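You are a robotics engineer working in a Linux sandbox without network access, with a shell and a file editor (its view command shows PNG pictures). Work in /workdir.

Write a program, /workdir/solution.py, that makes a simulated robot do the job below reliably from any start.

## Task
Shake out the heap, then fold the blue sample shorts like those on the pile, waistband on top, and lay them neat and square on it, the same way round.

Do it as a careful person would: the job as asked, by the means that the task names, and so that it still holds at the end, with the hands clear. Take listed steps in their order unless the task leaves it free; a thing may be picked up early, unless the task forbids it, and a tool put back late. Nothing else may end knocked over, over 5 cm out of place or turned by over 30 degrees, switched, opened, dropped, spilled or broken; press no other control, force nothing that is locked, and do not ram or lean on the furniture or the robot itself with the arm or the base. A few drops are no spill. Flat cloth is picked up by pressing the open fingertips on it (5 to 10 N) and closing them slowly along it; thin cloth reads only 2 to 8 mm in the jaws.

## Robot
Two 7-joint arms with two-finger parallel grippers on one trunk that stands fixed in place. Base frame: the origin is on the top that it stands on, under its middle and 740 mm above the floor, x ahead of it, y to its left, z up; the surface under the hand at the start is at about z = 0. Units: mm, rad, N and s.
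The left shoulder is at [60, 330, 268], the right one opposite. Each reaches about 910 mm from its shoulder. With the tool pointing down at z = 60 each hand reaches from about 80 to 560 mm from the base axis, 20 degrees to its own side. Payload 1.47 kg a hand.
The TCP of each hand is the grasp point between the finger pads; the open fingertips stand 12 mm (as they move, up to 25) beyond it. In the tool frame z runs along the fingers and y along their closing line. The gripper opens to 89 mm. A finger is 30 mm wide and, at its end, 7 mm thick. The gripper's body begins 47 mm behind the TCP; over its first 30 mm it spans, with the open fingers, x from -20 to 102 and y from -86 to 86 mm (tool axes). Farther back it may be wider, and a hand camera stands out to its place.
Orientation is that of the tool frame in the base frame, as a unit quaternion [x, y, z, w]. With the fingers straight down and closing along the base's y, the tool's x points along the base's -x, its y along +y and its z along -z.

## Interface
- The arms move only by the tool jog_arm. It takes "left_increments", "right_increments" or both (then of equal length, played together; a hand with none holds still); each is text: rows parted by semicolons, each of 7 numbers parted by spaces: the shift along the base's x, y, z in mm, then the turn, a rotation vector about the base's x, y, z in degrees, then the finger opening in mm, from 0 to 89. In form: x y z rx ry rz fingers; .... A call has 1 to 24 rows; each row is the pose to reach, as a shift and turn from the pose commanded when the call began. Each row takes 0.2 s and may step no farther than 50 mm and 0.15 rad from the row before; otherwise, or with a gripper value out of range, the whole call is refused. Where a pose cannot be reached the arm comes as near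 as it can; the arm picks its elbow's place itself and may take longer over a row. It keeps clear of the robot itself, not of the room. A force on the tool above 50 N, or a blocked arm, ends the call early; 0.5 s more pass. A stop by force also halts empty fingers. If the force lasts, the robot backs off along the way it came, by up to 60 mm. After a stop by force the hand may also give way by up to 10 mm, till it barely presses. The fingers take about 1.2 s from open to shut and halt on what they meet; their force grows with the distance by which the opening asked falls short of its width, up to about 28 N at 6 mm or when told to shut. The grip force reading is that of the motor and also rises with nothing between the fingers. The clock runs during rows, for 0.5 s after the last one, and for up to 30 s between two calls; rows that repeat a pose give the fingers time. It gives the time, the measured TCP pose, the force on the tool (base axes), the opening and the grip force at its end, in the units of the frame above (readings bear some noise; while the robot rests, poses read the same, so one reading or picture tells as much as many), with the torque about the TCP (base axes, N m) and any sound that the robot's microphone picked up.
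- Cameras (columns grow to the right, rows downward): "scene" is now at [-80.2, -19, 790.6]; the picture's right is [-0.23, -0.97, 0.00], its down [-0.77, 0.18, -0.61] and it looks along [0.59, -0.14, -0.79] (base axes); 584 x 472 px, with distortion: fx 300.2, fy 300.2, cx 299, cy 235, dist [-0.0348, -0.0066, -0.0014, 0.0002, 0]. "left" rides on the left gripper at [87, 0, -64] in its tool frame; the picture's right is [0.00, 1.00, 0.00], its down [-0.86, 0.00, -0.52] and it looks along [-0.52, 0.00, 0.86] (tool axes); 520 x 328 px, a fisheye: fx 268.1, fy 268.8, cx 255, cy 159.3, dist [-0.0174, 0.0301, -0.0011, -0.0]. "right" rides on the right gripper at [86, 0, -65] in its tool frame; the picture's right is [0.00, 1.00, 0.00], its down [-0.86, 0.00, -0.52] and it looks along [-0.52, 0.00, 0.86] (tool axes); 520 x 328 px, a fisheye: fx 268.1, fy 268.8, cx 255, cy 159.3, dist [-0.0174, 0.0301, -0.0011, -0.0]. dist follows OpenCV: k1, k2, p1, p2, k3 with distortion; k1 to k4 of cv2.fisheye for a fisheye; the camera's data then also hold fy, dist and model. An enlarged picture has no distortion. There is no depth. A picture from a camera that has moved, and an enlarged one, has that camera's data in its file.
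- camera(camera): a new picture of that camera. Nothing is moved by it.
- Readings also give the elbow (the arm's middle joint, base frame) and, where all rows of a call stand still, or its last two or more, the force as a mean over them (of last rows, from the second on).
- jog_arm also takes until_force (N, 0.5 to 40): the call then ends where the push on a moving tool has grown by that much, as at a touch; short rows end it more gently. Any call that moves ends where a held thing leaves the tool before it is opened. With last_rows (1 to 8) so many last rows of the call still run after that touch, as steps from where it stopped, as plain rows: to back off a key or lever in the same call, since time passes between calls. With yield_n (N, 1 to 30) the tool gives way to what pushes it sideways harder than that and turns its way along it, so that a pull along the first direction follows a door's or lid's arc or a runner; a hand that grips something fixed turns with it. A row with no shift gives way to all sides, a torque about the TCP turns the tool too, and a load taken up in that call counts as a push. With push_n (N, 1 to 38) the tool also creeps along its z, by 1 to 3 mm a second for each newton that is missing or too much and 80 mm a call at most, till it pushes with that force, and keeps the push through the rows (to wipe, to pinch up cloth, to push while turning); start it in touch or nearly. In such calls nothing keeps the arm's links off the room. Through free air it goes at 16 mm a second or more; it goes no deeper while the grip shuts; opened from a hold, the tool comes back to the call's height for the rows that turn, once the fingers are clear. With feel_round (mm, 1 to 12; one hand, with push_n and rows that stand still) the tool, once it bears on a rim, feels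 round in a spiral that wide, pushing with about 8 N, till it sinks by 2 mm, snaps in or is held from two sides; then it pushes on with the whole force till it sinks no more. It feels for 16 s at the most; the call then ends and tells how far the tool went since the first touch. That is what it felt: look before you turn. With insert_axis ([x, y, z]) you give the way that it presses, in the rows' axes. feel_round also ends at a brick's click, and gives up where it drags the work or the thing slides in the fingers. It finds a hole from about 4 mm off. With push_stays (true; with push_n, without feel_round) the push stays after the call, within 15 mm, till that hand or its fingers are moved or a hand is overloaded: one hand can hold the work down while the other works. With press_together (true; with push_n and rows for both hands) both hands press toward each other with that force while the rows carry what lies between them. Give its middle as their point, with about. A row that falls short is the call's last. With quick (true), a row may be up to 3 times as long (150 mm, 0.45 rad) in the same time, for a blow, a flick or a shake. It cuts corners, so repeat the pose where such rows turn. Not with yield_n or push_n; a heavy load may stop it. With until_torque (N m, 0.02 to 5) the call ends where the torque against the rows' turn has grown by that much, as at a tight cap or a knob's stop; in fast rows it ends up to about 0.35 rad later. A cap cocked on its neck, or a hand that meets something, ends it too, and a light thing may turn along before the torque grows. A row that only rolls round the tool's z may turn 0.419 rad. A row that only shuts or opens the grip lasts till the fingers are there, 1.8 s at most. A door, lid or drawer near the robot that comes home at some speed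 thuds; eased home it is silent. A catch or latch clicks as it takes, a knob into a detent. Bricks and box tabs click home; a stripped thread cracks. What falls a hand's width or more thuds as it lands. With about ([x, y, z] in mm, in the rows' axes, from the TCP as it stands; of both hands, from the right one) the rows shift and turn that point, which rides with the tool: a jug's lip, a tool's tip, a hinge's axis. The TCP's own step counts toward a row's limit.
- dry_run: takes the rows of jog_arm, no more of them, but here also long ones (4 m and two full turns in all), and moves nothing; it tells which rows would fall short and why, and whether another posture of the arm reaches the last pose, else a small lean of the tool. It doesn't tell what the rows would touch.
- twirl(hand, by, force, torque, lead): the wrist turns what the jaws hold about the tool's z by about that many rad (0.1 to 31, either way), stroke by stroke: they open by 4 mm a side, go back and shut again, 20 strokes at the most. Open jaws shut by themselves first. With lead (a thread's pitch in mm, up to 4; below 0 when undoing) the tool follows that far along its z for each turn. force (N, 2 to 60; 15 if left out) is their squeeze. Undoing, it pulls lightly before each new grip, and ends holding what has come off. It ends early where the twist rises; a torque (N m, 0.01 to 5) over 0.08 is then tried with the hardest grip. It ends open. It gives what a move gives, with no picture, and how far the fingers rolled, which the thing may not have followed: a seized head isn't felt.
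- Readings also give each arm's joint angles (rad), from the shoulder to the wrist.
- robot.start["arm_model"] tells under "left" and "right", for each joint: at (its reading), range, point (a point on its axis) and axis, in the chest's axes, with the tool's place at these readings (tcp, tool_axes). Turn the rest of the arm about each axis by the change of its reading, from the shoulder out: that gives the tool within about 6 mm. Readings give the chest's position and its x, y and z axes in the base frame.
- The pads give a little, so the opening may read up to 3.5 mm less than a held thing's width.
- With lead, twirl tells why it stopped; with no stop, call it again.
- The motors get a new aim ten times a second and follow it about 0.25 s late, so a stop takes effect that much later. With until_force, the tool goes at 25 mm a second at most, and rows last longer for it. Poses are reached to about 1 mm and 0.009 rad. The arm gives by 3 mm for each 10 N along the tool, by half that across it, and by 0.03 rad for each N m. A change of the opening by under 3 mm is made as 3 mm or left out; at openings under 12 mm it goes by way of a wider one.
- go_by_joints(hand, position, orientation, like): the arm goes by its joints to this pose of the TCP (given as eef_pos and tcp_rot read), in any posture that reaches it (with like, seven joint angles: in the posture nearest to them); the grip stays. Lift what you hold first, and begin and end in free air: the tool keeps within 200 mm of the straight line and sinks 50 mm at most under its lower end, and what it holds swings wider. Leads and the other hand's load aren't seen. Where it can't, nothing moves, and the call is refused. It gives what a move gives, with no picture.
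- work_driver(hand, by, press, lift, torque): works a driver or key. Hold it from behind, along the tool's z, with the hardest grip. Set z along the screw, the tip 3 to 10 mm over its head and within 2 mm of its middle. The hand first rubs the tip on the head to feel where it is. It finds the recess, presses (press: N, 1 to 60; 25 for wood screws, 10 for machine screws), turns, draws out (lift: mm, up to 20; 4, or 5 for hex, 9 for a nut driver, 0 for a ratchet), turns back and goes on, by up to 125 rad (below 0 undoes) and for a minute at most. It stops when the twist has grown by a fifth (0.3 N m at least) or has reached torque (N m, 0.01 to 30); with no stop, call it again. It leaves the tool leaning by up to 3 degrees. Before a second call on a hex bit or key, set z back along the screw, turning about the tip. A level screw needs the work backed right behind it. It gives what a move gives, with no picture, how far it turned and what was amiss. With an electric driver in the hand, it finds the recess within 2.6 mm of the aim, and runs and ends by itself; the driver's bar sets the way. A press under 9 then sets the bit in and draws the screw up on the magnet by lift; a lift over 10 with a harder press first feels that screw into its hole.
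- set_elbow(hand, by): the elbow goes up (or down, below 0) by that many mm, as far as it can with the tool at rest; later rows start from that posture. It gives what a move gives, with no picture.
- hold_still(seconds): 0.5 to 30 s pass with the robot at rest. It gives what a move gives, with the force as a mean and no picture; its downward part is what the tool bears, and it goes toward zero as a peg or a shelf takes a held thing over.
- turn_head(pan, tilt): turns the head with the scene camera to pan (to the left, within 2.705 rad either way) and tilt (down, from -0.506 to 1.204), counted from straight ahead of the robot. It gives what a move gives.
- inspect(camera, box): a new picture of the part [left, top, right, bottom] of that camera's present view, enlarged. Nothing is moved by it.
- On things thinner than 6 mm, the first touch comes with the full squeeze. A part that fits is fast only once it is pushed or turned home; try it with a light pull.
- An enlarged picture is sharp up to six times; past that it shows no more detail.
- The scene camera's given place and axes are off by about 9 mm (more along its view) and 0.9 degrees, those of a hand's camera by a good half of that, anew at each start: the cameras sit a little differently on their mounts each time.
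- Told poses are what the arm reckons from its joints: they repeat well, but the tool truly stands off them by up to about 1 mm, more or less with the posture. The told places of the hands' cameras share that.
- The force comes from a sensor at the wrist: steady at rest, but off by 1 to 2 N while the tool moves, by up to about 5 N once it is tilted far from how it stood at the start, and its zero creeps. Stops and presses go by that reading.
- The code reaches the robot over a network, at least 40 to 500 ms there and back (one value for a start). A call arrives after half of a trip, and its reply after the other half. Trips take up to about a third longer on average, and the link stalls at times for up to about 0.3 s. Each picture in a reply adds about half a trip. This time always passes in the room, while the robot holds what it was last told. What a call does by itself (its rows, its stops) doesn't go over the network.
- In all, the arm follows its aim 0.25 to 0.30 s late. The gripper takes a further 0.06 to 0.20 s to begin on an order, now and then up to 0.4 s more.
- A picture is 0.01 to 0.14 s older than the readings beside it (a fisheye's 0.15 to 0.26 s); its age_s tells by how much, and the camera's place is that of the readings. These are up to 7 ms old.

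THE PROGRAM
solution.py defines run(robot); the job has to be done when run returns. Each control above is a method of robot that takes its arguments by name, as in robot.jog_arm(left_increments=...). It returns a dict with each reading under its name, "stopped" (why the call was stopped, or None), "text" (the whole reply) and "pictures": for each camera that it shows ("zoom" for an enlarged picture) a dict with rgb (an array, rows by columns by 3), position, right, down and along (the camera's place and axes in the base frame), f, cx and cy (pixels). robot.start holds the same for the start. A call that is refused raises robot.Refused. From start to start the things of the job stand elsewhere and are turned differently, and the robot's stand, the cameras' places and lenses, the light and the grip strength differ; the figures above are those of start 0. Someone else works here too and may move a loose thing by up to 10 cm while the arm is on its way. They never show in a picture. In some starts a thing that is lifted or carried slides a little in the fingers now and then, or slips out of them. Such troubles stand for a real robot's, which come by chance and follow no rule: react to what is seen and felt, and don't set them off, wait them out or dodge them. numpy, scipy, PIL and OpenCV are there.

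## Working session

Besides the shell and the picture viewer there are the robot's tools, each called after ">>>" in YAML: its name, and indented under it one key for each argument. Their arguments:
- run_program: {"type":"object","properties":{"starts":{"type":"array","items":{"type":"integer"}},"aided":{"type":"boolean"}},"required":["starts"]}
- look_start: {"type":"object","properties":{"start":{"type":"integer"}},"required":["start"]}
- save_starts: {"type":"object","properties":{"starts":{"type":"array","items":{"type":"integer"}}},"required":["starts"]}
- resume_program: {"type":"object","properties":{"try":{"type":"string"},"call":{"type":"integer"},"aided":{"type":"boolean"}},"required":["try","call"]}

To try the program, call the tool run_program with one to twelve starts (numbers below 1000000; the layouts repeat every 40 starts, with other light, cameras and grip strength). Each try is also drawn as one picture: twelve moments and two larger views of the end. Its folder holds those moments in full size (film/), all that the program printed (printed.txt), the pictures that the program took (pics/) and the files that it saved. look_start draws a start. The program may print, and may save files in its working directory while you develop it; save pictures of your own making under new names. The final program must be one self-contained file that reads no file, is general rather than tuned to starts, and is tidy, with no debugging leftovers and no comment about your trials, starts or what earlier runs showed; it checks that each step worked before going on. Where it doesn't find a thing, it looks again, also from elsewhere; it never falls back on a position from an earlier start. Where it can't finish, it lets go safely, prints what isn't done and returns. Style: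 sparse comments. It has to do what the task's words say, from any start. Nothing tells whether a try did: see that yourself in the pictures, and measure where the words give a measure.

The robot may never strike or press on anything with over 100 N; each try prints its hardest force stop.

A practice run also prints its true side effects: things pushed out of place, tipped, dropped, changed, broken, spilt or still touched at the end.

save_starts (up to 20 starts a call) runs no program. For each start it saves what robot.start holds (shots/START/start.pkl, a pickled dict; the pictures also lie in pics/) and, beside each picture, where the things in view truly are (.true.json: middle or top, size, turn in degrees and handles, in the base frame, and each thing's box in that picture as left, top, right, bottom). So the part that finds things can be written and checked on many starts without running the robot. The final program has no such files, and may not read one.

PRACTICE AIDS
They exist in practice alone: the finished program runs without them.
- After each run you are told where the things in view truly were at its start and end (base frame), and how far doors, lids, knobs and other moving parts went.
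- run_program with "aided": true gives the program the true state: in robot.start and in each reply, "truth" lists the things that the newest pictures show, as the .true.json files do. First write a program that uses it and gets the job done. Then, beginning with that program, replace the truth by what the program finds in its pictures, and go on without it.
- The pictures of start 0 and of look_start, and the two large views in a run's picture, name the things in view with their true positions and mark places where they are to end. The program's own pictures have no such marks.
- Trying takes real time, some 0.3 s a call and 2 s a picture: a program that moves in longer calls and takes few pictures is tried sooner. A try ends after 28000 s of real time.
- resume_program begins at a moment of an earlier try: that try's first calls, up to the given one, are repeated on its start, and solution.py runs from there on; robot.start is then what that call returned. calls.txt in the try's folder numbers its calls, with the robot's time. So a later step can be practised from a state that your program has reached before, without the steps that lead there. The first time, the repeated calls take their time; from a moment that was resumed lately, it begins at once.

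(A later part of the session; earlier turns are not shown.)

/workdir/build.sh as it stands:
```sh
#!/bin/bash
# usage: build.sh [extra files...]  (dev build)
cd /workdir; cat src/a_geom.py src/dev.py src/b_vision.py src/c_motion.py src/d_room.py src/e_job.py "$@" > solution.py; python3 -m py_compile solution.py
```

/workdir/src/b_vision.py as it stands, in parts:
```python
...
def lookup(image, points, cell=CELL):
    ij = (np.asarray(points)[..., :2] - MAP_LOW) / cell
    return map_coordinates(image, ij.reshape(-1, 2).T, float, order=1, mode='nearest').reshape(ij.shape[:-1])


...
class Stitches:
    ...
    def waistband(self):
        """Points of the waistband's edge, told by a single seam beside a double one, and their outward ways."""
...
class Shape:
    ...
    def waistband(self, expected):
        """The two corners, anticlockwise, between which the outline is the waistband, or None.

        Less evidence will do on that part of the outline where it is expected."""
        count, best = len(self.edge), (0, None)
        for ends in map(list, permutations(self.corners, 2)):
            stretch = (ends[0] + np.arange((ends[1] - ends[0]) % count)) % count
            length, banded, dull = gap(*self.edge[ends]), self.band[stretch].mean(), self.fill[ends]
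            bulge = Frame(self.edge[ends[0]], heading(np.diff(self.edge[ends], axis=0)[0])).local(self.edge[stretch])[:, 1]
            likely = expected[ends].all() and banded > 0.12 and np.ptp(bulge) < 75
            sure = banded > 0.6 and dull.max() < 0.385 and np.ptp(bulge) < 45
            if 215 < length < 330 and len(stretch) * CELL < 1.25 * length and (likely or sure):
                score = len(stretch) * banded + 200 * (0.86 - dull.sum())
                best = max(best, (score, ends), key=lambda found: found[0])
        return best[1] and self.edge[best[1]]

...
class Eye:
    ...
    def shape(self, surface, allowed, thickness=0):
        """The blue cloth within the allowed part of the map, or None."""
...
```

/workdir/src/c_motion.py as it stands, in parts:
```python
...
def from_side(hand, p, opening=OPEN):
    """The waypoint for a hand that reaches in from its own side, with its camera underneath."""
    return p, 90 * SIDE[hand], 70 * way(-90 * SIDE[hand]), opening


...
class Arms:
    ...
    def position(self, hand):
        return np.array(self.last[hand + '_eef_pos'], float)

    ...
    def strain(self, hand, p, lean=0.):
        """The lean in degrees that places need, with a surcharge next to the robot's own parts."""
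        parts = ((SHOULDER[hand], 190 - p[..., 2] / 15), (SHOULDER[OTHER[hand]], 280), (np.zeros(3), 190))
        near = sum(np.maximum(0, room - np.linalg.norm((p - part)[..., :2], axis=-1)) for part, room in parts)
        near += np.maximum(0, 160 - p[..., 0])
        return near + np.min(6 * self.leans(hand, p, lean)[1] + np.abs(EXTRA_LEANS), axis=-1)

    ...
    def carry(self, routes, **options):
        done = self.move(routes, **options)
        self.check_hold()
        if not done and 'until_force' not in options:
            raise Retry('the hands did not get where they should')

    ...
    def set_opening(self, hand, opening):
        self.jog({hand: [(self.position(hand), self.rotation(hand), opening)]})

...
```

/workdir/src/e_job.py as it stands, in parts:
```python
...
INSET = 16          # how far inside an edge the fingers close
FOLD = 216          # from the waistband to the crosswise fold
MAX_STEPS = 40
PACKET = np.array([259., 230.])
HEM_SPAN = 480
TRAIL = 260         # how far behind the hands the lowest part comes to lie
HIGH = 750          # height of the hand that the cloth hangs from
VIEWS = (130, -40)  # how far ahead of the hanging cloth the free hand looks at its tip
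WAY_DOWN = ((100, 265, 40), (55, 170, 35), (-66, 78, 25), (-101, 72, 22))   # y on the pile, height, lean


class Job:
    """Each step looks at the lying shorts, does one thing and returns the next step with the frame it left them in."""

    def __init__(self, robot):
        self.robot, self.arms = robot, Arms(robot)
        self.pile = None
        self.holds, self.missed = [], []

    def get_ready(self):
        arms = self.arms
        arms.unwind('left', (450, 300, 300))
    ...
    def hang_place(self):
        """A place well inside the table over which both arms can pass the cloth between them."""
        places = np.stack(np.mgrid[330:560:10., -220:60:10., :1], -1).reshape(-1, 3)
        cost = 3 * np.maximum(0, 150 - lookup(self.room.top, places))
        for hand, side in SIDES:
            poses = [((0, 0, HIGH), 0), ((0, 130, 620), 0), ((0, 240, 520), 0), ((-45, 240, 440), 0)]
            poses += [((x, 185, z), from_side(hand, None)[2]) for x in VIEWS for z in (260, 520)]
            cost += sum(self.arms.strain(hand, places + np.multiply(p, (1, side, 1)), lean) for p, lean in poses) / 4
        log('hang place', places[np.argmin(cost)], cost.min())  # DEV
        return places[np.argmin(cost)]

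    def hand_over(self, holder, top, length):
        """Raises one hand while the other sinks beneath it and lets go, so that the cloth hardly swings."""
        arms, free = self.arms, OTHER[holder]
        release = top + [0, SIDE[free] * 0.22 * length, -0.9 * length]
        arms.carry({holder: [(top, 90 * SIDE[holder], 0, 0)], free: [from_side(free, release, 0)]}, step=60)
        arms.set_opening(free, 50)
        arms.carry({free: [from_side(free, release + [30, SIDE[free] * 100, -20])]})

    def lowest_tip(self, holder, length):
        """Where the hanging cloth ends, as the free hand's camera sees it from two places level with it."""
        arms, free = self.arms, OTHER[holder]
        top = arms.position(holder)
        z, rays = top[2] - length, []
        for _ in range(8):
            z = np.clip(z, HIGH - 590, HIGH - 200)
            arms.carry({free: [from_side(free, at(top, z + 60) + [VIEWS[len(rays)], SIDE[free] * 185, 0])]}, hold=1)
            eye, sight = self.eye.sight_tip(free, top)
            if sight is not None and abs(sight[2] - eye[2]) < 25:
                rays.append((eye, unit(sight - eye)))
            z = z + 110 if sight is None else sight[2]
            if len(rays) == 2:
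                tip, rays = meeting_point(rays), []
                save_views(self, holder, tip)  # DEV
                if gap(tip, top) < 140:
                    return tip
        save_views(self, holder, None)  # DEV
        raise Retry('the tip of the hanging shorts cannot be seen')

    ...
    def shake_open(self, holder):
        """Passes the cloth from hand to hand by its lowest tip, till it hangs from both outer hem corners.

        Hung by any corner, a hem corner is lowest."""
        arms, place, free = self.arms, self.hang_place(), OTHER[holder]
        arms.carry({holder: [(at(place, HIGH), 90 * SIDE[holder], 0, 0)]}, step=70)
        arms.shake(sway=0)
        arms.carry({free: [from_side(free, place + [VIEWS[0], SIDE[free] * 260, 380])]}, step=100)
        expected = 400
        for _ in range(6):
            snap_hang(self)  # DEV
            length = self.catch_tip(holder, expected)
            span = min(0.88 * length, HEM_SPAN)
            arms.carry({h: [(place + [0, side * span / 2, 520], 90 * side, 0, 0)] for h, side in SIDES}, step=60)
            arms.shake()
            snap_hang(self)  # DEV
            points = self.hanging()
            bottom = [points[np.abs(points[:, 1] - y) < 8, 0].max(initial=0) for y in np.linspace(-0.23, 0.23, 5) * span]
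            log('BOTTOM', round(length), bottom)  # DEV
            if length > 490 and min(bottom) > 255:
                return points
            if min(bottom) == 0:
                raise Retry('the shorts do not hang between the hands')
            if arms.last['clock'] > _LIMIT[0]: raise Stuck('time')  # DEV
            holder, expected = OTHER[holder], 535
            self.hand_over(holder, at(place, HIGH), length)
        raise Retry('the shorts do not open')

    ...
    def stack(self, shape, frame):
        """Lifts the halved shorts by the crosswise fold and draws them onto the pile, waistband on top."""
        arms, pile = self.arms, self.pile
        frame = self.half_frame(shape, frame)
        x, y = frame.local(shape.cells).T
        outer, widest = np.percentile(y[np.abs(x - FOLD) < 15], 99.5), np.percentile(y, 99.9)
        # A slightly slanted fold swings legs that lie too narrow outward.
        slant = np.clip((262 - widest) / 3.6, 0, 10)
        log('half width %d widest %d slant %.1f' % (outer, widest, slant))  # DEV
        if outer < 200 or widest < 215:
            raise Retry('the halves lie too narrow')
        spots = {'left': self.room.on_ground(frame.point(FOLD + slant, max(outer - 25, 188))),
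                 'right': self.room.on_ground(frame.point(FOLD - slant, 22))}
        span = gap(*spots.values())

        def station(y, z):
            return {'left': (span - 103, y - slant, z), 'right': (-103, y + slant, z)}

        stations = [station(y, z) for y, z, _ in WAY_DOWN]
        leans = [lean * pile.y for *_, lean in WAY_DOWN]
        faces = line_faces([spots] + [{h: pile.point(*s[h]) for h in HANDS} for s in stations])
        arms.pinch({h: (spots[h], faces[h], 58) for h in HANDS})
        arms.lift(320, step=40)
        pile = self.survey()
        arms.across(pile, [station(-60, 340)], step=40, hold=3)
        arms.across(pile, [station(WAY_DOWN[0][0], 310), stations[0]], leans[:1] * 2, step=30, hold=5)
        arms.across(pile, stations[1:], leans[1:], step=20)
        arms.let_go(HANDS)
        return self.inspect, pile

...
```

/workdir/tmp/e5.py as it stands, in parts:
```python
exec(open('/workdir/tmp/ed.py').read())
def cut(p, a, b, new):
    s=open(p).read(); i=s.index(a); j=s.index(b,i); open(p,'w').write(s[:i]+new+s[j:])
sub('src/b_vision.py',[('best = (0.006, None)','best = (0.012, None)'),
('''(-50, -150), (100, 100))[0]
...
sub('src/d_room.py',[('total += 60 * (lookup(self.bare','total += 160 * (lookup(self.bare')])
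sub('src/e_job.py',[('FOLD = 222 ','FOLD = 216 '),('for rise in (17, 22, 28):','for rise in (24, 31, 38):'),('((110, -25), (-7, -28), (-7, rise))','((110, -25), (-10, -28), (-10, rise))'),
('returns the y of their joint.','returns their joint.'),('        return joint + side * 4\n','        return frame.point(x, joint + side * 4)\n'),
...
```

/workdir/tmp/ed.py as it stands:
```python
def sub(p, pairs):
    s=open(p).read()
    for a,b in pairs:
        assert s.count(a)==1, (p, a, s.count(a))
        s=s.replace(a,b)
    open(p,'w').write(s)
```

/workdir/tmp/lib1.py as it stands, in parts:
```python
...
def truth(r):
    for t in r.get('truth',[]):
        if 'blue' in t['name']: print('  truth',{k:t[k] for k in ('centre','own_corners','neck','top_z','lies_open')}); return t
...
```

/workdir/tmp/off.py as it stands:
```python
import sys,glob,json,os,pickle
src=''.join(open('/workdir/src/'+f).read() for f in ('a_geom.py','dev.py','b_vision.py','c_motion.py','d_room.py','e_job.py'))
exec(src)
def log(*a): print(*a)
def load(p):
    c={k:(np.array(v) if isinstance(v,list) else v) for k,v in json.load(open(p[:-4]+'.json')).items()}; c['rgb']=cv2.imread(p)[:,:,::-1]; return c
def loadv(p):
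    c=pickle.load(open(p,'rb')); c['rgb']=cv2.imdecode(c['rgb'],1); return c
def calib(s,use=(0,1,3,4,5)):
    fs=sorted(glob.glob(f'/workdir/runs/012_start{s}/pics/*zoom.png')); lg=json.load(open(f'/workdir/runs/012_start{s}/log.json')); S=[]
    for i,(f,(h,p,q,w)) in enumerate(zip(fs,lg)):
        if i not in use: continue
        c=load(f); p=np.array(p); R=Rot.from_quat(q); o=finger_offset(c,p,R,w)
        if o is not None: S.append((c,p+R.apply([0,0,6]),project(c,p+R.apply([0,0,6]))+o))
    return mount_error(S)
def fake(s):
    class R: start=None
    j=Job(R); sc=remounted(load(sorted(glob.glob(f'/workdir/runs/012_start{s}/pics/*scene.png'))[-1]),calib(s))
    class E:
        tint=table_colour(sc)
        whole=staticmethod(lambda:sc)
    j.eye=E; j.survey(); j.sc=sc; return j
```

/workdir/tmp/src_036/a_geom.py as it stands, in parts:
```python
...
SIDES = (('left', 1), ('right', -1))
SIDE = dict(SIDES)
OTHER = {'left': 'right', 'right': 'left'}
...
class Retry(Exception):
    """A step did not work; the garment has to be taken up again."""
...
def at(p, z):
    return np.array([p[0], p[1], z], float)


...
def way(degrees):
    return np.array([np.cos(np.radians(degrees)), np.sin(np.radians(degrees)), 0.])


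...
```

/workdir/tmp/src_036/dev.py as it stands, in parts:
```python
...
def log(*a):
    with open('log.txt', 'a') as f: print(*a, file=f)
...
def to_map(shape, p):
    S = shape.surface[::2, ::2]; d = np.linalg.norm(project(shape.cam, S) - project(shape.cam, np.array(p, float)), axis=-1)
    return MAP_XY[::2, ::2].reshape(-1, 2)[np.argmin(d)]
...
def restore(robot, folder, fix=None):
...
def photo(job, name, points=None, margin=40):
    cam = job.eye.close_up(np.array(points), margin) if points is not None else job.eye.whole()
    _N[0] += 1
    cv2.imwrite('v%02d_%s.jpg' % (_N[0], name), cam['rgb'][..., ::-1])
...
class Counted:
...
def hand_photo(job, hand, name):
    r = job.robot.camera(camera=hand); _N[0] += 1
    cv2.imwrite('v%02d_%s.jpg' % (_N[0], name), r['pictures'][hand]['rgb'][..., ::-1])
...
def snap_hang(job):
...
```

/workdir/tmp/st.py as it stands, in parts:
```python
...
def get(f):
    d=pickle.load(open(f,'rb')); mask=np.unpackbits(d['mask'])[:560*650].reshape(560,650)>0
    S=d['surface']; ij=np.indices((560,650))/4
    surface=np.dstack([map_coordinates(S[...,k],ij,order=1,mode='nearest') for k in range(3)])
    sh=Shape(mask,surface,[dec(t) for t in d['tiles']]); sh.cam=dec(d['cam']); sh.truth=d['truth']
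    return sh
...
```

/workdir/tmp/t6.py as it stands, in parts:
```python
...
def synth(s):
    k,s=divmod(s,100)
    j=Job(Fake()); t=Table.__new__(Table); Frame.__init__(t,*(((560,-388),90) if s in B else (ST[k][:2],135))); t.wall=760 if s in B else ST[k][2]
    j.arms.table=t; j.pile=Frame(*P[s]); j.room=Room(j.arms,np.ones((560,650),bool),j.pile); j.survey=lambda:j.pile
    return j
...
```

```bash
cd /workdir && cat > tmp/hp.py <<'E'
exec(open('/workdir/tmp/t6.py').read().split("if __name__=='__main__':\n  for s")[0])
for s in (12,112,212,3):
    j=synth(s); print('stand',s)
    places=np.stack(np.mgrid[290:500:20.,-220:81:30.,:1],-1)[:,:,0]
    parts=[]
    for hand,side in SIDES:
        poses=[((0,0,HIGH),0),((0,130,620),0),((0,240,520),0),((-45,240,440),0)]
        poses+=[((x,185,z),from_side(hand,None)[2]) for x in VIEWS for z in (260,520)]
        parts+=[j.arms.strain(hand,places+np.multiply(p,(1,side,1)),lean) for p,lean in poses]
    parts=np.array(parts); top=lookup(j.room.top,places)
    print('     '+' '.join('%11d'%y for y in places[0,:,1]))
    for i in range(len(places)): print('%4d '%places[i,0,0]+' '.join('%3d/%3d:%x/%d'%(top[i,k],min(999,parts[:,i,k].sum()/4),parts[:,i,k].argmax(),min(9,parts[:,i,k].max()/20)) for k in range(places.shape[1])))
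E
python3 tmp/hp.py; cat tmp/st.py | head -20
```

```text
stand 12
            -220        -190        -160        -130        -100         -70         -40         -10          20          50          80
 290 319/271:8/9 340/236:8/9 361/199:8/9 344/174:8/9 323/158:8/9 302/150:8/9 281/138:8/8 260/140:8/7 239/141:e/6 218/136:e/8 197/151:e/9
 310 305/253:8/9 326/212:8/9 347/170:8/9 330/150:8/9 309/130:8/9 288/127:8/8 267/121:8/7 246/111:8/6 225/100:8/4 204/ 91:e/4 183/ 96:e/5
 330 291/230:8/9 312/191:8/9 333/153:8/9 316/124:8/9 295/116:8/8 274/111:8/7 253/105:8/6 232/ 94:8/5 211/ 84:8/4 190/ 73:e/2 169/ 72:e/2
 350 277/210:8/9 298/169:8/9 319/131:8/9 302/105:8/9 281/103:8/8 260/ 96:8/7 239/ 87:8/5 218/ 79:8/4 197/ 69:8/3 176/ 66:8/2 155/ 66:8/2
 370 263/191:0/9 284/149:0/9 305/118:8/9 288/ 99:8/8 267/ 87:8/7 246/ 81:8/6 225/ 75:8/5 204/ 68:8/3 183/ 62:8/2 162/ 62:8/2 141/ 61:8/2
 390 249/174:0/9 270/143:0/9 291/117:0/9 274/ 93:8/7 253/ 77:8/6 232/ 70:8/5 211/ 64:8/4 190/ 61:8/3 169/ 58:8/2 148/ 59:8/2 127/ 58:8/2
 410 235/170:0/9 256/140:0/9 277/114:0/9 260/ 93:0/7 239/ 68:8/5 218/ 59:8/4 197/ 55:8/3 176/ 54:8/2 155/ 54:8/2 134/ 55:8/2 113/ 56:8/3
 430 221/171:0/9 242/146:0/9 263/121:0/9 246/ 96:0/9 225/ 72:0/6 204/ 50:8/3 183/ 49:0/2 162/ 50:0/2 141/ 51:8/2 120/ 52:8/2  99/ 56:8/3
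 450 207/176:0/9 228/156:0/9 249/133:0/9 232/110:0/9 211/ 81:0/8 190/ 57:0/4 169/ 45:0/3 148/ 47:0/2 127/ 49:8/2 106/ 49:8/3  85/ 68:8/5
 470 193/194:0/9 214/171:0/9 235/148:0/9 218/125:0/9 197/ 99:0/9 176/ 76:0/6 155/ 53:0/3 134/ 46:0/2 113/ 46:8/3  92/ 61:8/4  71/ 86:8/7
 490 179/211:0/9 200/189:0/9 221/166:0/9 204/144:0/9 183/120:0/9 162/ 98:0/9 141/ 76:0/6 120/ 52:0/3  99/ 61:8/4  78/ 84:8/7  57/107:8/9
stand 112
            -220        -190        -160        -130        -100         -70         -40         -10          20          50          80
 290 319/447:8/9 340/411:8/9 361/395:8/9 382/372:8/9 375/340:8/9 354/315:8/9 333/305:8/9 312/304:8/9 291/302:e/9 270/287:e/9 249/301:e/9
 310 305/424:8/9 326/398:8/9 347/362:8/9 368/331:8/9 361/297:8/9 340/280:8/9 319/257:8/9 298/258:8/9 277/245:8/9 256/238:e/9 235/235:e/9
 330 291/409:8/9 312/377:8/9 333/334:8/9 354/287:8/9 347/271:8/9 326/251:8/9 305/219:8/9 284/205:8/9 263/201:8/9 242/195:8/9 221/182:e/8
 350 277/395:8/9 298/347:8/9 319/300:8/9 340/269:8/9 333/245:8/9 312/226:8/9 291/188:8/9 270/167:8/9 249/163:8/9 228/154:8/8 207/140:8/7
 370 263/372:0/9 284/322:8/9 305/286:8/9 326/249:8/9 319/222:8/9 298/201:8/9 277/171:8/9 256/148:8/9 235/141:8/9 214/129:8/8 193/116:8/6
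 390 249/363:0/9 270/313:0/9 291/278:8/9 312/236:8/9 305/207:8/9 284/182:8/9 263/152:8/9 242/137:8/9 221/129:8/8 200/115:8/7 179/103:8/5
 410 235/352:0/9 256/310:0/9 277/274:8/9 298/234:8/9 291/197:8/9 270/165:8/9 249/135:8/9 228/127:8/9 207/116:8/7 186/103:8/6 165/ 91:8/4
 430 221/344:0/9 242/304:0/9 263/272:0/9 284/236:8/9 277/194:8/9 256/150:8/9 235/125:8/9 214/114:8/8 193/104:8/6 172/ 91:8/5 151/ 78:8/4
 450 207/343:0/9 228/307:0/9 249/274:0/9 270/237:0/9 263/191:8/9 242/139:8/9 221/112:8/8 200/102:8/7 179/ 92:8/5 158/ 80:8/4 137/ 84:8/5
 470 193/347:0/9 214/309:0/9 235/273:0/9 256/240:0/9 249/191:0/9 228/141:8/8 207/108:8/7 186/ 89:8/6 165/ 78:8/4 144/ 80:8/4 123/102:8/7
 490 179/351:0/9 200/313:0/9 221/276:0/9 242/241:0/9 235/190:0/9 214/150:0/9 193/119:8/6 172/ 85:8/5 151/ 79:8/4 130/100:8/7 109/119:8/9
stand 212
            -220        -190        -160        -130        -100         -70         -40         -10          20          50          80
 290 270/272:8/9 291/237:8/9 312/200:8/9 333/175:8/9 325/160:8/9 304/151:8/9 283/139:8/8 262/141:8/7 241/143:e/6 220/137:e/8 199/152:e/9
 310 256/254:8/9 277/213:8/9 298/171:8/9 319/151:8/9 311/131:8/9 290/127:8/8 269/122:8/7 248/112:8/6 227/101:8/4 206/ 92:e/4 185/ 96:e/5
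 330 242/231:8/9 263/192:8/9 284/154:8/9 305/125:8/9 297/118:8/9 276/111:8/8 255/105:8/6 234/ 95:8/5 213/ 85:8/4 192/ 73:e/2 171/ 72:e/2
 350 228/211:8/9 249/170:8/9 270/132:8/9 291/106:8/9 283/104:8/8 262/ 97:8/7 241/ 88:8/6 220/ 80:8/4 199/ 69:8/3 178/ 67:8/2 157/ 67:8/2
 370 214/192:0/9 235/150:0/9 256/120:8/9 277/100:8/8 269/ 88:8/7 248/ 82:8/6 227/ 76:8/5 206/ 68:8/3 185/ 62:8/2 164/ 62:8/2 143/ 61:8/2
 390 200/175:0/9 221/144:0/9 242/118:0/9 263/ 94:8/7 255/ 77:8/6 234/ 71:8/5 213/ 64:8/4 192/ 62:8/3 171/ 58:8/2 150/ 59:8/2 129/ 58:8/2
 410 186/172:0/9 207/142:0/9 228/115:0/9 249/ 94:0/7 241/ 69:8/5 220/ 60:8/4 199/ 55:8/3 178/ 55:8/2 157/ 54:8/2 136/ 55:8/2 115/ 56:8/3
 430 172/172:0/9 193/146:0/9 214/122:0/9 235/ 97:0/9 227/ 72:0/6 206/ 50:8/3 185/ 50:0/2 164/ 50:0/2 143/ 52:8/2 122/ 52:8/2 101/ 56:8/3
 450 158/176:0/9 179/156:0/9 200/133:0/9 221/110:0/9 213/ 82:0/8 192/ 57:0/4 171/ 46:0/3 150/ 47:0/2 129/ 49:8/2 108/ 49:8/3  87/ 68:8/5
 470 144/194:0/9 165/172:0/9 186/148:0/9 207/125:0/9 199/ 99:0/9 178/ 76:0/6 157/ 53:0/3 136/ 46:0/2 115/ 46:8/3  94/ 61:8/4  73/ 86:8/7
 490 130/211:0/9 151/189:0/9 172/166:0/9 193/144:0/9 185/120:0/9 164/ 98:0/9 143/ 76:0/6 122/ 52:0/3 101/ 62:8/4  80/ 84:8/7  59/108:8/9
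stand 3
            -220        -190        -160        -130        -100         -70         -40         -10          20          50          80
 290 167/230:8/9 197/189:8/9 227/151:8/9 257/126:8/9 271/101:8/9 271/ 74:8/5 271/ 60:0/2 271/ 61:0/2 271/ 60:8/2 271/ 59:8/2 271/ 84:0/7
 310 167/204:8/9 197/167:8/9 227/127:8/9 251/102:8/9 251/ 76:8/7 251/ 51:0/2 251/ 51:0/2 251/ 50:0/2 251/ 51:8/2 251/ 51:8/2 251/ 57:0/3
 330 167/181:8/9 197/146:8/9 227/107:8/9 231/ 78:8/8 231/ 52:8/3 231/ 44:0/2 231/ 42:0/2 231/ 41:0/2 231/ 42:8/2 231/ 43:8/2 231/ 45:8/2
 350 167/163:8/9 197/125:8/9 211/ 90:8/8 211/ 51:8/4 211/ 41:0/2 211/ 40:0/2 211/ 38:0/2 211/ 34:0/2 211/ 35:8/2 211/ 39:8/2 211/ 40:8/2
 370 167/149:0/9 191/109:0/9 191/ 70:0/7 191/ 45:0/4 191/ 39:0/2 191/ 37:0/2 191/ 35:0/2 191/ 33:0/2 191/ 33:8/2 191/ 36:8/2 191/ 37:8/2
 390 167/133:0/9 171/ 95:0/9 171/ 70:0/9 171/ 52:0/5 171/ 37:0/3 171/ 37:0/2 171/ 35:0/2 171/ 35:0/2 171/ 35:8/2 171/ 36:8/2 171/ 37:8/2
 410 151/129:0/9 151/104:0/9 151/ 83:0/9 151/ 62:0/7 151/ 43:0/4 151/ 37:0/2 151/ 37:0/2 151/ 37:0/2 151/ 36:8/2 151/ 36:8/2 151/ 37:8/3
 430 131/141:0/9 131/118:0/9 131/ 99:0/9 131/ 77:0/9 131/ 56:0/6 131/ 39:0/3 131/ 39:0/2 131/ 38:0/2 131/ 38:8/2 131/ 38:8/2 131/ 42:8/3
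 450 111/156:0/9 111/138:0/9 111/117:0/9 111/ 98:0/9 111/ 74:0/8 111/ 52:0/4 111/ 40:0/3 111/ 40:0/2 111/ 40:8/2 111/ 40:8/3 111/ 59:8/5
 470  91/180:0/9  91/160:0/9  91/138:0/9  91/119:0/9  91/ 95:0/9  91/ 73:0/6  91/ 50:0/3  91/ 41:0/2  91/ 41:8/3  91/ 57:8/4  91/ 81:8/7
 490  71/203:0/9  71/184:0/9  71/162:0/9  71/141:0/9  71/118:0/9  71/ 97:0/9  71/ 74:0/6  71/ 51:0/3  71/ 59:8/4  71/ 82:8/7  71/105:8/9
exec(open('/workdir/tmp/off.py').read())
dec=lambda c:{**c,'rgb':cv2.imdecode(c['rgb'],1)}
def get(f):
    d=pickle.load(open(f,'rb')); mask=np.unpackbits(d['mask'])[:560*650].reshape(560,650)>0
    S=d['surface']; ij=np.indices((560,650))/4
    surface=np.dstack([map_coordinates(S[...,k],ij,order=1,mode='nearest') for k in range(3)])
    sh=Shape(mask,surface,[dec(t) for t in d['tiles']]); sh.cam=dec(d['cam']); sh.truth=d['truth']
    return sh
if __name__=='__main__':
    for f in sorted(glob.glob('/workdir/runs/'+sys.argv[1])):
        sh=get(f); e=sh.waistband(); tr=sh.truth
        W=np.array([to_map(sh,p) for p in tr['own_corners'][2:]])
        onout=np.linalg.norm(sh.edge[:,None]-W,axis=-1).min(0)
        print(f[14:],'%.2f'%sh.share,'W gap %d'%gap(*W),'off outline',onout,'|', e and ('len %d'%gap(*sh.edge[e]), np.linalg.norm(sh.edge[e][:,None]-W,axis=-1).min(1)))
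```

```bash
cd /workdir && cat > tmp/cp.py <<'E'
exec(open('/workdir/tmp/st.py').read().split("if __name__")[0])
sh=get('runs/037_start136/v18_lie.pkl'); W=np.array([to_map(sh,p) for p in sh.truth['own_corners'][2:]])
print(W)
for c in sh.corners: print(c,sh.edge[c],'%.2f'%sh.fill[c],sh.band[c])
i=np.argmin(np.linalg.norm(sh.edge-W[0],axis=1)); k=np.argmin(np.linalg.norm(sh.edge-W[1],axis=1)); print(i,k,len(sh.edge)); 
for m in (i,k): print(np.round(sh.fill[np.arange(m-40,m+40,4)%len(sh.edge)]*100), sh.band[np.arange(m-40,m+40,4)%len(sh.edge)]*1)
print(sh.waistband(np.ones(len(sh.edge),bool)))
E
python3 tmp/cp.py; grep -n "waist cost" runs/037_start136/log.txt; sed -n 44,56p runs/037_start132/calls.txt | cut -c1-150
```

```text
[[ 388.   88.]
 [ 584. -120.]]
204 [ 470. -370.] 0.41 False
234 [ 530. -348.] 0.28 False
350 [ 590. -120.] 0.26 True
469 [392.  88.] 0.37 True
504 [322.  66.] 0.41 False
563 [212.  30.] 0.30 False
594 [158.   2.] 0.22 False
471 349 598
[52. 51. 54. 53. 49. 48. 49. 47. 42. 39. 38. 41. 50. 53. 56. 54. 51. 49. 43. 46.] [1 1 1 1 1 1 1 1 1 1 1 1 1 0 0 0 0 0 0 0]
[51. 49. 50. 51. 53. 59. 63. 57. 46. 35. 29. 33. 40. 49. 53. 56. 54. 53. 49. 48.] [0 0 0 0 0 0 0 0 0 1 1 1 1 1 1 1 1 1 1 1]
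[[ 590. -120.]
 [ 322.   66.]]
160:waist cost 0 326 254
267:waist cost 0 289 253
44 54.4 s jog_arm
45 54.5 s inspect
46 54.7 s inspect
47 56.4 s jog_arm
48 58.4 s jog_arm
49 59.7 s jog_arm
50 59.8 s inspect
51 61.3 s jog_arm
52 62.9 s jog_arm
53 65.0 s jog_arm
54 65.1 s camera
55 65.3 s inspect
56 65.5 s inspect
```

```bash
cd /workdir && cp -r src tmp/src_037 && python3 - <<'E'
exec(open('tmp/ed.py').read())
sub('src/b_vision.py',[("score = len(stretch) * banded + 200 * (0.86 - dull.sum())","score = len(stretch) * banded + 200 * (0.86 - dull.sum()) - 0.4 * max(0, length - 295)")])
sub('src/e_job.py',[
("cost = 3 * np.maximum(0, 150 - lookup(self.room.top, places))","inside = lookup(self.room.top, places)\n        cost = 3 * np.maximum(0, 150 - inside) + 0.4 * np.maximum(0, 205 - inside)"),
("""        release = top + [0, SIDE[free] * 0.22 * length, -0.9 * length]
        arms.carry({holder: [(top, 90 * SIDE[holder], 0, 0)], free: [from_side(free, release, 0)]}, step=60)
        arms.set_opening(free, 50)
        arms.carry({free: [from_side(free, release + [30, SIDE[free] * 100, -20])]})
""","""        release = top + max(165, length - 75) * np.array([0, SIDE[free] * 0.24, -0.97])
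        arms.carry({holder: [(top, 90 * SIDE[holder], 0, 0)], free: [from_side(free, release, 0)]}, step=60)
        arms.set_opening(free, 50)
        aside = from_side(free, release + [30, SIDE[free] * 110, 30], 50)
        route = [aside]
        # Cloth that stays hooked on a finger is felt before it is torn from the other hand, and is tipped off.
        for _ in range(3):
            arms.carry({free: route})
            arms.carry({free: [from_side(free, viewpoint(free, top, top[2] - LONGEST, 0), 50)]}, until_force=6)
            log('SNAG' if arms.last['stopped'] else 'clear')  # DEV
            if not arms.last['stopped']:
                return
            route = [from_side(free, release, 50), (release + [0, SIDE[free] * 110, 40], None, 0, 20),
                     (release + [0, SIDE[free] * 190, 110], None, 0, 20), aside]
        raise Retry('the cloth stays hooked on a finger')
"""),
("""            z = np.clip(z, HIGH - 590, HIGH - 200)
            arms.carry({free: [from_side(free, at(top, z + 60) + [VIEWS[len(rays)], SIDE[free] * 185, 0])]}, hold=1)
""","""            z = np.clip(z, HIGH - 590, HIGH - 200)
            arms.carry({free: [from_side(free, viewpoint(free, top, z, len(rays)))]}, hold=1)
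"""),
("holder, expected = OTHER[holder], 535","holder, expected = OTHER[holder], LONGEST"),
("HEM_SPAN = 480\n","HEM_SPAN = 480\nLONGEST = 535       # how far the shorts hang down from a corner\n"),
("length > 490 and","length > 450 and"),
("""

class Job:""","""

def viewpoint(hand, top, z, view):
    \"\"\"Where a hand has its camera level with height z beside what hangs from top.\"\"\"
    return at(top, z + 60) + [VIEWS[view], SIDE[hand] * 185, 0]


class Job:"""),
("FOLD = 216 ","FOLD = 218 "),
("np.clip((262 - widest) / 3.6, 0, 10)","np.clip((260 - widest) / 3.6, 0, 8)"),
("return {'left': (span - 103, y - slant, z), 'right': (-103, y + slant, z)}","return {'left': (span - 102, y - 0.6 * slant, z), 'right': (-102, y + 0.6 * slant, z)}"),
("(-66, 78, 25), (-101, 72, 22))","(-64, 78, 25), (-99, 72, 22))"),
])
E
python3 tmp/t7.py 112 | cut -c1-170 | head -70
```

```text
l t3.4 [ 480. -180.  220.] face -49 [ 1. -1.] q [ 0.9  0.7  0.   1.1 -0.   1.3  0. ] e0 wall 535 apart 152
hang place [480.   0.   0.] 92.58206498456144
l t5.6 [480.   0. 750.] face 89 [ 47. -37.] q [ 0.7 -0.1  0.   1.1 -0.   1.1  2.2] e0 wall 560 apart 379
l t7.8 [480.   0. 750.] face 89 [ 47. -37.] q [ 0.7 -0.1  0.   1.1 -0.   1.1  2.2] e0 wall 560 apart 379
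r t9.6 [ 610. -260.  380.] face -89 [-0. 70.] q [-0.3  0.4  0.   1.5  1.1  1.7  1.2] e0 wall 161 apart 415
r t10.8 [ 610. -185.  410.] face -89 [-0. 70.] q [-0.2  0.3  0.   1.6  1.2  1.6  1.3] e0 wall 168 apart 381
r t12.2 [ 610. -185.  520.] face -89 [-0. 70.] q [-0.2  0.3  0.   1.3  1.2  1.7  1.5] e0 wall 170 apart 316
r t13.4 [ 610. -185.  582.] face -90 [ 6. 72.] q [-0.2  0.3  0.   1.2  1.3  1.7  1.6] e0 wall 165 apart 284
r t15.0 [ 440. -185.  580.] face -90 [-18.  63.] q [-0.2 -0.   0.   1.4  1.2  2.1  1.8] e0 wall 117 apart 242
r t17.4 [460.   0. 544.] face -89 [-15.  58.] q [0.3 0.  0.  1.5 1.  1.6 1.9] e0 wall 142 apart 122
r t18.2 [460.   0. 544.] face -89 [-15.  58.] q [0.3 0.  0.  1.5 1.  1.6 1.9] e0 wall 142 apart 122
CATCH 24 w 4 g 20
l t19.8 [480.  91. 520.] face 90 [ 7. -4.] q [ 0.5  0.1 -0.   1.1 -0.   1.8  2.1] e0 wall 580 apart 101
r t19.8 [480. -91. 520.] face -89 [7. 4.] q [0.5 0.1 0.  1.1 0.  1.8 2.1] e0 wall 176 apart 101
l t22.0 [480.  91. 520.] face 90 [12. -6.] q [ 0.5 -0.   0.   1.3 -0.   1.7  2.1] e0 wall 570 apart 102
r t22.0 [480. -91. 520.] face -89 [8. 1.] q [ 0.5  0.1 -0.   1.1 -0.1  1.8  2.1] e0 wall 176 apart 102
BOTTOM 207 [np.int64(245), np.int64(245), np.int64(245), np.int64(245), np.int64(245)]
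r t23.6 [480.   0. 750.] face -90 [46. 36.] q [ 0.7 -0.   0.   1.   0.   1.1  2.2] e0 wall 128 apart 129
l t23.6 [480.  40. 590.] face 90 [  0. -70.] q [ 0.2 -0.1 -0.   1.6  1.2  1.4  1.7] e0 wall 564 apart 129
l t24.4 [480.  40. 590.] face 90 [  0. -70.] q [ 0.2 -0.1 -0.   1.6  1.2  1.4  1.7] e0 wall 564 apart 129
l t25.6 [510. 150. 620.] face 90 [  0. -70.] q [-0.1  0.  -0.   1.4  1.2  1.8  1.7] e0 wall 601 apart 206
l t28.0 [610. 185. 275.] face 90 [  0. -70.] q [-0.1  0.4 -0.   1.7  1.2  1.5  1. ] e0 wall 687 apart 401
clear
l t29.0 [610. 185. 275.] face 90 [  0. -70.] q [-0.1  0.4 -0.   1.7  1.2  1.5  1. ] e0 wall 687 apart 401
l t30.2 [610. 185. 328.] face 90 [  0. -70.] q [-0.2  0.3  0.   1.7  1.2  1.5  1.1] e0 wall 675 apart 395
l t31.8 [440. 185. 330.] face 90 [  0. -70.] q [-0.2 -0.2 -0.   2.3  1.2  1.6  1. ] e0 wall 550 apart 415
l t34.2 [460. -20. 294.] face 90 [  0. -70.] q [ 0.4 -0.   0.   2.3  1.5  1.1  1. ] e0 wall 574 apart 356
l t35.0 [460. -20. 294.] face 90 [  0. -70.] q [ 0.4 -0.   0.   2.3  1.5  1.1  1. ] e0 wall 574 apart 356
CATCH 24 w 4 g 20
l t36.8 [480. 201. 520.] face 89 [ 1. -0.] q [ 0.3  0.1  0.   1.1 -0.   2.   1.9] e0 wall 592 apart 304
r t36.8 [ 480. -201.  520.] face -89 [1. 0.] q [ 0.3  0.1 -0.   1.1  0.   2.   1.9] e0 wall 156 apart 304
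l t39.0 [480. 201. 520.] face 89 [ 7. -2.] q [ 0.3 -0.1  0.   1.3 -0.   1.8  1.9] e0 wall 574 apart 302
r t39.0 [ 480. -201.  520.] face -89 [ 2. -2.] q [ 0.3  0.1 -0.   1.1 -0.   2.   1.9] e0 wall 157 apart 302
BOTTOM 457 [np.int64(245), np.int64(245), np.int64(245), np.int64(245), np.int64(245)]
l t40.8 [480.   0. 750.] face 90 [ 47. -37.] q [ 0.7 -0.1  0.   1.1 -0.   1.1  2.2] e0 wall 560 apart 313
r t40.8 [480. -92. 380.] face -89 [-20.  59.] q [ 0.1  0.1 -0.   1.8  1.   1.6  1.5] e0 wall 142 apart 313
r t41.6 [480. -92. 380.] face -89 [-20.  59.] q [ 0.1  0.1 -0.   1.8  1.   1.6  1.5] e0 wall 142 apart 313
r t42.8 [ 510. -202.  410.] face -90 [-13.  66.] q [-0.2  0.1 -0.   1.7  1.1  1.8  1.3] e0 wall 135 apart 368
r t44.2 [ 610. -185.  275.] face -90 [ 0. 70.] q [-0.1  0.4 -0.   1.7  1.2  1.5  1. ] e0 wall 186 apart 400
clear
r t45.2 [ 610. -185.  275.] face -90 [ 0. 70.] q [-0.1  0.4 -0.   1.7  1.2  1.5  1. ] e0 wall 186 apart 400
r t46.2 [ 610. -185.  249.] face -90 [ 0. 70.] q [-0.1  0.4 -0.   1.8  1.2  1.5  0.9] e0 wall 192 apart 401
r t47.8 [ 440. -185.  250.] face -89 [-22.  61.] q [-0.2  0.1  0.   2.1  0.9  1.7  1.1] e0 wall 142 apart 397
r t50.2 [460.   0. 214.] face -90 [ 0. 70.] q [0.3 0.1 0.  2.3 1.6 1.1 0.8] e0 wall 163 apart 362
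r t51.0 [460.   0. 214.] face -90 [ 0. 70.] q [0.3 0.1 0.  2.3 1.6 1.1 0.8] e0 wall 163 apart 362
CATCH 24 w 4 g 20
l t53.0 [480. 236. 520.] face 90 [0. 0.] q [ 0.2  0.1 -0.   1.1 -0.   2.   1.8] e0 wall 596 apart 371
r t53.0 [ 480. -236.  520.] face -90 [ 0. -0.] q [0.2 0.1 0.  1.1 0.  2.  1.8] e0 wall 152 apart 371
l t55.8 [480. 236. 520.] face 90 [ 7. -1.] q [ 0.2 -0.1 -0.   1.3 -0.   1.8  1.8] e0 wall 572 apart 370
r t55.8 [ 480. -236.  520.] face -90 [ 0. -2.] q [ 0.2  0.1 -0.   1.1 -0.   2.   1.8] e0 wall 153 apart 370
BOTTOM 536 [np.int64(245), np.int64(245), np.int64(245), np.int64(245), np.int64(245)]
r t57.6 [480.   0. 750.] face -89 [46. 36.] q [ 0.7 -0.   0.   1.   0.   1.1  2.2] e0 wall 128 apart 396
l t57.6 [480. 111. 302.] face 90 [ -0. -70.] q [ 0.  -0.1 -0.   2.3  1.3  1.4  1. ] e0 wall 581 apart 396
l t58.4 [480. 111. 302.] face 90 [ -0. -70.] q [ 0.  -0.1 -0.   2.3  1.3  1.4  1. ] e0 wall 581 apart 396
l t59.6 [510. 221. 332.] face 90 [ -0. -70.] q [-0.3  0.  -0.   2.   1.1  1.6  1. ] e0 wall 614 apart 410
l t60.8 [610. 185. 275.] face 90 [ -0. -70.] q [-0.1  0.4  0.   1.7  1.2  1.5  1. ] e0 wall 687 apart 401
clear
l t61.8 [610. 185. 275.] face 90 [ -0. -70.] q [-0.1  0.4  0.   1.7  1.2  1.5  1. ] e0 wall 687 apart 401
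l t62.8 [610. 185. 309.] face 90 [ -0. -70.] q [-0.2  0.4  0.   1.7  1.2  1.5  1.1] e0 wall 679 apart 398
l t64.4 [440. 185. 310.] face 90 [ -0. -70.] q [-0.2 -0.2 -0.   2.3  1.2  1.5  0.9] e0 wall 557 apart 419
l t66.8 [460. -20. 274.] face 90 [ -0. -70.] q [ 0.4 -0.   0.   2.3  1.5  1.1  1. ] e0 wall 577 apart 365
l t67.6 [460. -20. 274.] face 90 [ -0. -70.] q [ 0.4 -0.   0.   2.3  1.5  1.1  1. ] e0 wall 577 apart 365
CATCH 24 w 4 g 20
l t69.4 [480. 210. 520.] face 90 [ 1. -0.] q [ 0.3  0.1  0.   1.1 -0.   2.   1.8] e0 wall 592 apart 321
r t69.4 [ 480. -210.  520.] face -89 [1. 0.] q [ 0.3  0.1 -0.   1.1  0.   2.   1.8] e0 wall 153 apart 321
l t71.6 [480. 210. 520.] face 89 [ 7. -2.] q [ 0.3 -0.1  0.   1.3 -0.   1.8  1.9] e0 wall 574 apart 319
r t71.6 [ 480. -210.  520.] face -89 [ 2. -2.] q [ 0.3  0.1 -0.   1.1 -0.   2.   1.9] e0 wall 153 apart 319
BOTTOM 477 [np.int64(245), np.int64(245), np.int64(245), np.int64(245), np.int64(245)]
time
```

```bash
cd /workdir && python3 - <<'E'
exec(open('tmp/ed.py').read())
sub('src/e_job.py',[
("cost = 3 * np.maximum(0, 150 - inside) + 0.4 * np.maximum(0, 205 - inside)","cost = 3 * np.maximum(0, 150 - inside) + 0.5 * np.maximum(0, 205 - inside)"),
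("cost += sum(self.arms.strain(hand, places + np.multiply(p, (1, side, 1)), lean) for p, lean in poses) / 4","cost += sum(self.arms.strain(hand, places + np.multiply(p, (1, side, 1)), lean) ** 2 for p, lean in poses) / 200"),
])
E
for s in 12 112 212 3; do python3 tmp/t7.py $s | grep -E "hang place|BLOCK|cloth|hands" ; python3 tmp/t7.py $s | grep -o "wall [0-9]*" | sort -k2 -n | head -1; done
cat > tmp/x7.py <<'E'
def run(robot):
    robot = Counted(robot)
    job = restore(robot, '037_start132')
    try:
        job.hand_over('right', np.array([450., -50., 750.]), 288)
    except Retry as e: log('RETRY', e)
    snap_hang(job)
E
./build.sh tmp/x7.py
```

```text
hang place [440. -60.   0.] 45.71429412841797
wall 130
hang place [480.  30.   0.] 100.42189653553152
wall 117
hang place [440. -60.   0.] 45.111190490722656
wall 130
hang place [330.   0.   0.] 27.419374213469364
wall 137
```

>>> resume_program:
  try: "037_start132"
  call: 46
  aided: true

```text
start 132: the program ran to its end; ended at 74 s after 6 calls; force stops 0; side effects: sample is still touched; picture: runs/038_start132/film.png
truly, at the start (base frame, mm): blue sample shorts middle [486.0, -169.0, 32.0], its own corners (two of the hem, then the upper outer ends) [[544.0, -169.0, 1.0], [434.0, -99.0, 2.0], [424.0, -158.0, 2.0], [513.0, -261.0, 1.0]], the middle of its top edge [408.0, -242.0, 4.0], 23% lying open; folded shorts middle [197.0, 114.0, 30.0], turned 134.0 degrees; folded shorts middle [197.0, 106.0, 14.0], turned 131.0 degrees; sample board middle [197.0, 108.0, 3.0], turned 133.0 degrees; graded nest leaflet middle [543.0, -826.0, 120.0], turned 135.0 degrees
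truly, at the end (base frame, mm): blue sample shorts middle [445.0, -16.0, 554.0], its own corners (two of the hem, then the upper outer ends) [[431.0, 25.0, 236.0], [424.0, -74.0, 766.0], [459.0, -40.0, 741.0], [440.0, -107.0, 505.0]], the middle of its top edge [437.0, -70.0, 620.0], 12% lying open; folded shorts middle [197.0, 114.0, 30.0], turned 134.0 degrees
```

```bash
cd /workdir && cut -c1-220 runs/038_start132/log.txt
```

```text
table [ 809. -157.    0.] 135.0 790.5453813665604 pile [196. 114.   0.] 133.15056378455728 1.4270109644813767
r t57.9 [450. -50. 750.] err [-0. -0.  0.] face -90 [44. 32.] F [ 0. -1. -1.] w 3.9 g 27.9 q -0.0 -0.2 0.5 1.1 0.2 1.3 2.1 el-152 170s
l t57.9 [450.   1. 543.] err [0. 0. 1.] face 90 [ -0. -70.] F [-0.  0. -0.] w 3.9 g 27.7 q 0.4 -0.2 -0.0 1.9 1.2 1.3 1.6 el-600 170s
l t59.5 [450.   2. 544.] err [ 0. -0. -1.] face 90 [ -0. -70.] F [-0.  0.  0.] w 49.7 g 0.1 q 0.4 -0.2 -0.0 1.9 1.2 1.3 1.6 el-600 177s
l t60.8 [480. 111. 573.] err [-0. -0.  1.] face 90 [  0. -70.] F [-0. -0. -0.] w 49.7 g 0.1 q 0.2 -0.2 -0.2 1.7 1.2 1.6 1.6 el-616 184s
l t74.0 [580. 135. 275.] err [0. 0. 0.] face 90 [ -0. -70.] F [-0.  0.  0.] w 49.9 g 0.1 q 0.2 0.3 -0.3 1.9 1.3 1.5 1.0 el-693 233s
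clear
   truth open 0.12 top 780.0 corners [[430, 25, 236], [424, -74, 766], [459, -40, 741], [441, -107, 505]] neck [437.0, -70.0, 620.0]
HANG -W 513 -16 8 244
```

```bash
cd /workdir && sed -i 's/, 288)/, 343)/' tmp/x7.py && ./build.sh tmp/x7.py
```

```text
(no output)
```

>>> resume_program:
  try: "037_start132"
  call: 46
  aided: true

```text
start 132: the program ran to its end; ended at 78 s after 10 calls; force stops 0; side effects: sample is still touched; picture: runs/039_start132/film.png
truly, at the start (base frame, mm): blue sample shorts middle [486.0, -169.0, 32.0], its own corners (two of the hem, then the upper outer ends) [[544.0, -169.0, 1.0], [434.0, -99.0, 2.0], [424.0, -158.0, 2.0], [513.0, -261.0, 1.0]], the middle of its top edge [408.0, -242.0, 4.0], 23% lying open; folded shorts middle [197.0, 114.0, 30.0], turned 134.0 degrees; folded shorts middle [197.0, 106.0, 14.0], turned 131.0 degrees; sample board middle [197.0, 108.0, 3.0], turned 133.0 degrees; graded nest leaflet middle [543.0, -826.0, 120.0], turned 135.0 degrees
truly, at the end (base frame, mm): blue sample shorts middle [484.0, 25.0, 526.0], its own corners (two of the hem, then the upper outer ends) [[512.0, 88.0, 216.0], [431.0, -57.0, 743.0], [468.0, -29.0, 716.0], [434.0, -81.0, 474.0]], the middle of its top edge [428.0, -48.0, 591.0], 13% lying open
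```

```bash
cd /workdir && cut -c1-220 runs/039_start132/log.txt
```

```text
table [ 809. -157.    0.] 135.0 790.5453813665604 pile [196. 114.   0.] 133.15056378455728 1.4270109644813767
r t57.8 [450. -50. 750.] err [ 1.  0. -4.] face -90 [44. 31.] F [ 1.  0. -9.] w 3.9 g 27.9 q -0.0 -0.2 0.5 1.1 0.2 1.3 2.1 el-153 16s
l t57.8 [450.  14. 490.] err [0. 1. 8.] face 89 [  0. -71.] F [-1. -0.  9.] w 3.9 g 27.7 q 0.4 -0.3 -0.1 2.0 1.2 1.2 1.5 el-598 16s
l t59.8 [450.  16. 498.] err [0. 0. 4.] face 89 [  1. -71.] F [-2. -0.  6.] w 49.7 g 0.1 q 0.4 -0.3 -0.1 2.0 1.3 1.2 1.5 el-598 23s
l t61.1 [480. 124. 520.] err [-3. -5. -5.] face 90 [ -1. -70.] F [-3. -6. 11.] w 49.1 g 0.1 q 0.3 -0.2 -0.3 1.9 1.2 1.5 1.5 el-613 29s
l t62.8 [580. 135. 275.] err [-99. -19. 233.] face 88 [ -1. -71.] F [-2. -4.  7.] w 49.7 g 0.0 q 0.3 -0.2 -0.3 1.9 1.2 1.5 1.4 el-615 36s
    ["stopped in row 1 (left hand): the force on the tool changed by as much as was asked; the commanded pose now lies on the row's line, as far along as the tool got"]
SNAG
l t68.2 [480. 124. 520.] err [ 0.  0. -2.] face 91 [ -0. -69.] F [-2. -4.  6.] w 49.9 g 0.1 q 0.2 -0.2 -0.2 1.8 1.2 1.6 1.5 el-613 63s
l t70.0 [580. 135. 275.] err [-95. -13. 232.] face 89 [ -1. -70.] F [-2. -3.  6.] w 49.9 g 0.0 q 0.2 -0.2 -0.2 1.9 1.2 1.6 1.4 el-615 70s
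    ["stopped in row 1 (left hand): the force on the tool changed by as much as was asked; the commanded pose now lies on the row's line, as far along as the tool got"]
SNAG
l t75.4 [480. 124. 520.] err [ 1.  1. -2.] face 90 [ -0. -69.] F [-1. -2.  4.] w 49.9 g 0.0 q 0.2 -0.2 -0.2 1.8 1.2 1.6 1.5 el-611 98s
l t77.3 [580. 135. 275.] err [-94. -14. 228.] face 89 [ -1. -70.] F [-2. -3.  5.] w 49.9 g 0.1 q 0.2 -0.2 -0.2 1.9 1.2 1.6 1.4 el-615 106s
    ["stopped in row 1 (left hand): the force on the tool changed by as much as was asked; the commanded pose now lies on the row's line, as far along as the tool got"]
SNAG
RETRY the cloth stays hooked on a finger
   truth open 0.13 top 752.0 corners [[508, 86, 216], [431, -57, 743], [468, -29, 716], [442, -86, 475]] neck [429.0, -52.0, 592.0]
HANG -W 508 -18 8 249
```

```bash
cd /workdir && tail -12 runs/039_start132/calls.txt; cat > tmp/x7.py <<'E'
def run(robot):
    robot = Counted(robot)
    job = restore(robot, '037_start132'); arms = job.arms; arms.opening['left'] = 50
    top = np.array([450., -50., 750.])
    p = arms.position('left')
    photo(job, 'z', [p - 60, p + 60]); hand_photo(job, 'left', 'h')
    arms.carry({'left': [((450, 130, 680), 90, 95 * way(-90), 50)]})
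    hand_photo(job, 'left', 'h')
    arms.carry({'left': [((450, 300, 640), 90, 95 * way(-90), 50)]}, until_force=12)
    hand_photo(job, 'left', 'h')
    snap_hang(job)
E
./build.sh tmp/x7.py
```

```text
45 54.5 s inspect
46 54.7 s inspect
47 55.9 s hold_still
48 57.8 s jog_arm
49 59.8 s jog_arm
50 61.1 s jog_arm
51 62.8 s jog_arm
52 68.2 s jog_arm
53 70.0 s jog_arm
54 75.4 s jog_arm
55 77.3 s jog_arm
56 77.4 s inspect
```

>>> resume_program:
  try: "039_start132"
  call: 51
  aided: true

```text
start 132: the program ran to its end; ended at 74 s after 8 calls; force stops 0; side effects: sample is still touched; picture: runs/040_start132/film.png
truly, at the start (base frame, mm): blue sample shorts middle [486.0, -169.0, 32.0], its own corners (two of the hem, then the upper outer ends) [[544.0, -169.0, 1.0], [434.0, -99.0, 2.0], [424.0, -158.0, 2.0], [513.0, -261.0, 1.0]], the middle of its top edge [408.0, -242.0, 4.0], 23% lying open; folded shorts middle [197.0, 114.0, 30.0], turned 134.0 degrees; folded shorts middle [197.0, 106.0, 14.0], turned 131.0 degrees; sample board middle [197.0, 108.0, 3.0], turned 133.0 degrees; graded nest leaflet middle [543.0, -826.0, 120.0], turned 135.0 degrees
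truly, at the end (base frame, mm): blue sample shorts middle [456.0, -10.0, 538.0], its own corners (two of the hem, then the upper outer ends) [[454.0, 29.0, 219.0], [426.0, -66.0, 756.0], [462.0, -35.0, 731.0], [444.0, -105.0, 494.0]], the middle of its top edge [442.0, -65.0, 607.0], 12% lying open
```

```bash
cd /workdir && cut -c1-220 runs/040_start132/log.txt; python3 - <<'E'
import cv2,glob,numpy as np
ims=[cv2.imread(f) for f in sorted(glob.glob('runs/040_start132/v*.jpg'))]
ims=[cv2.resize(i,(780,500)) for i in ims[:4]]
cv2.imwrite('tmp/a.jpg',np.vstack([np.hstack(ims[:2]),np.hstack(ims[2:4])]))
E
```

```text
table [ 809. -157.    0.] 135.0 790.5453813665604 pile [196. 114.   0.] 133.15056378455728 1.4270109644813767
   truth open 0.14 top 763.0 corners [[527, 89, 226], [427, -62, 755], [463, -32, 728], [455, -84, 485]] neck [434.0, -52.0, 600.0]
l t66.0 [450. 130. 680.] err [ 2.  3. -5.] face 91 [  1. -94.] F [-0. -0.  0.] w 49.7 g 0.1 q 0.3 -0.3 -0.3 1.8 1.6 1.6 1.6 el-605 58s
l t73.7 [450. 300. 640.] err [-1. -0. -0.] face 90 [  6. -96.] F [-1.  0.  0.] w 49.7 g 0.1 q 0.1 -0.2 -0.7 1.8 1.6 2.0 1.5 el-628 94s
   truth open 0.11 top 772.0 corners [[454, 31, 219], [426, -66, 756], [462, -35, 731], [442, -104, 493]] neck [441.0, -65.0, 607.0]
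HANG -W 520 -16 8 246
```

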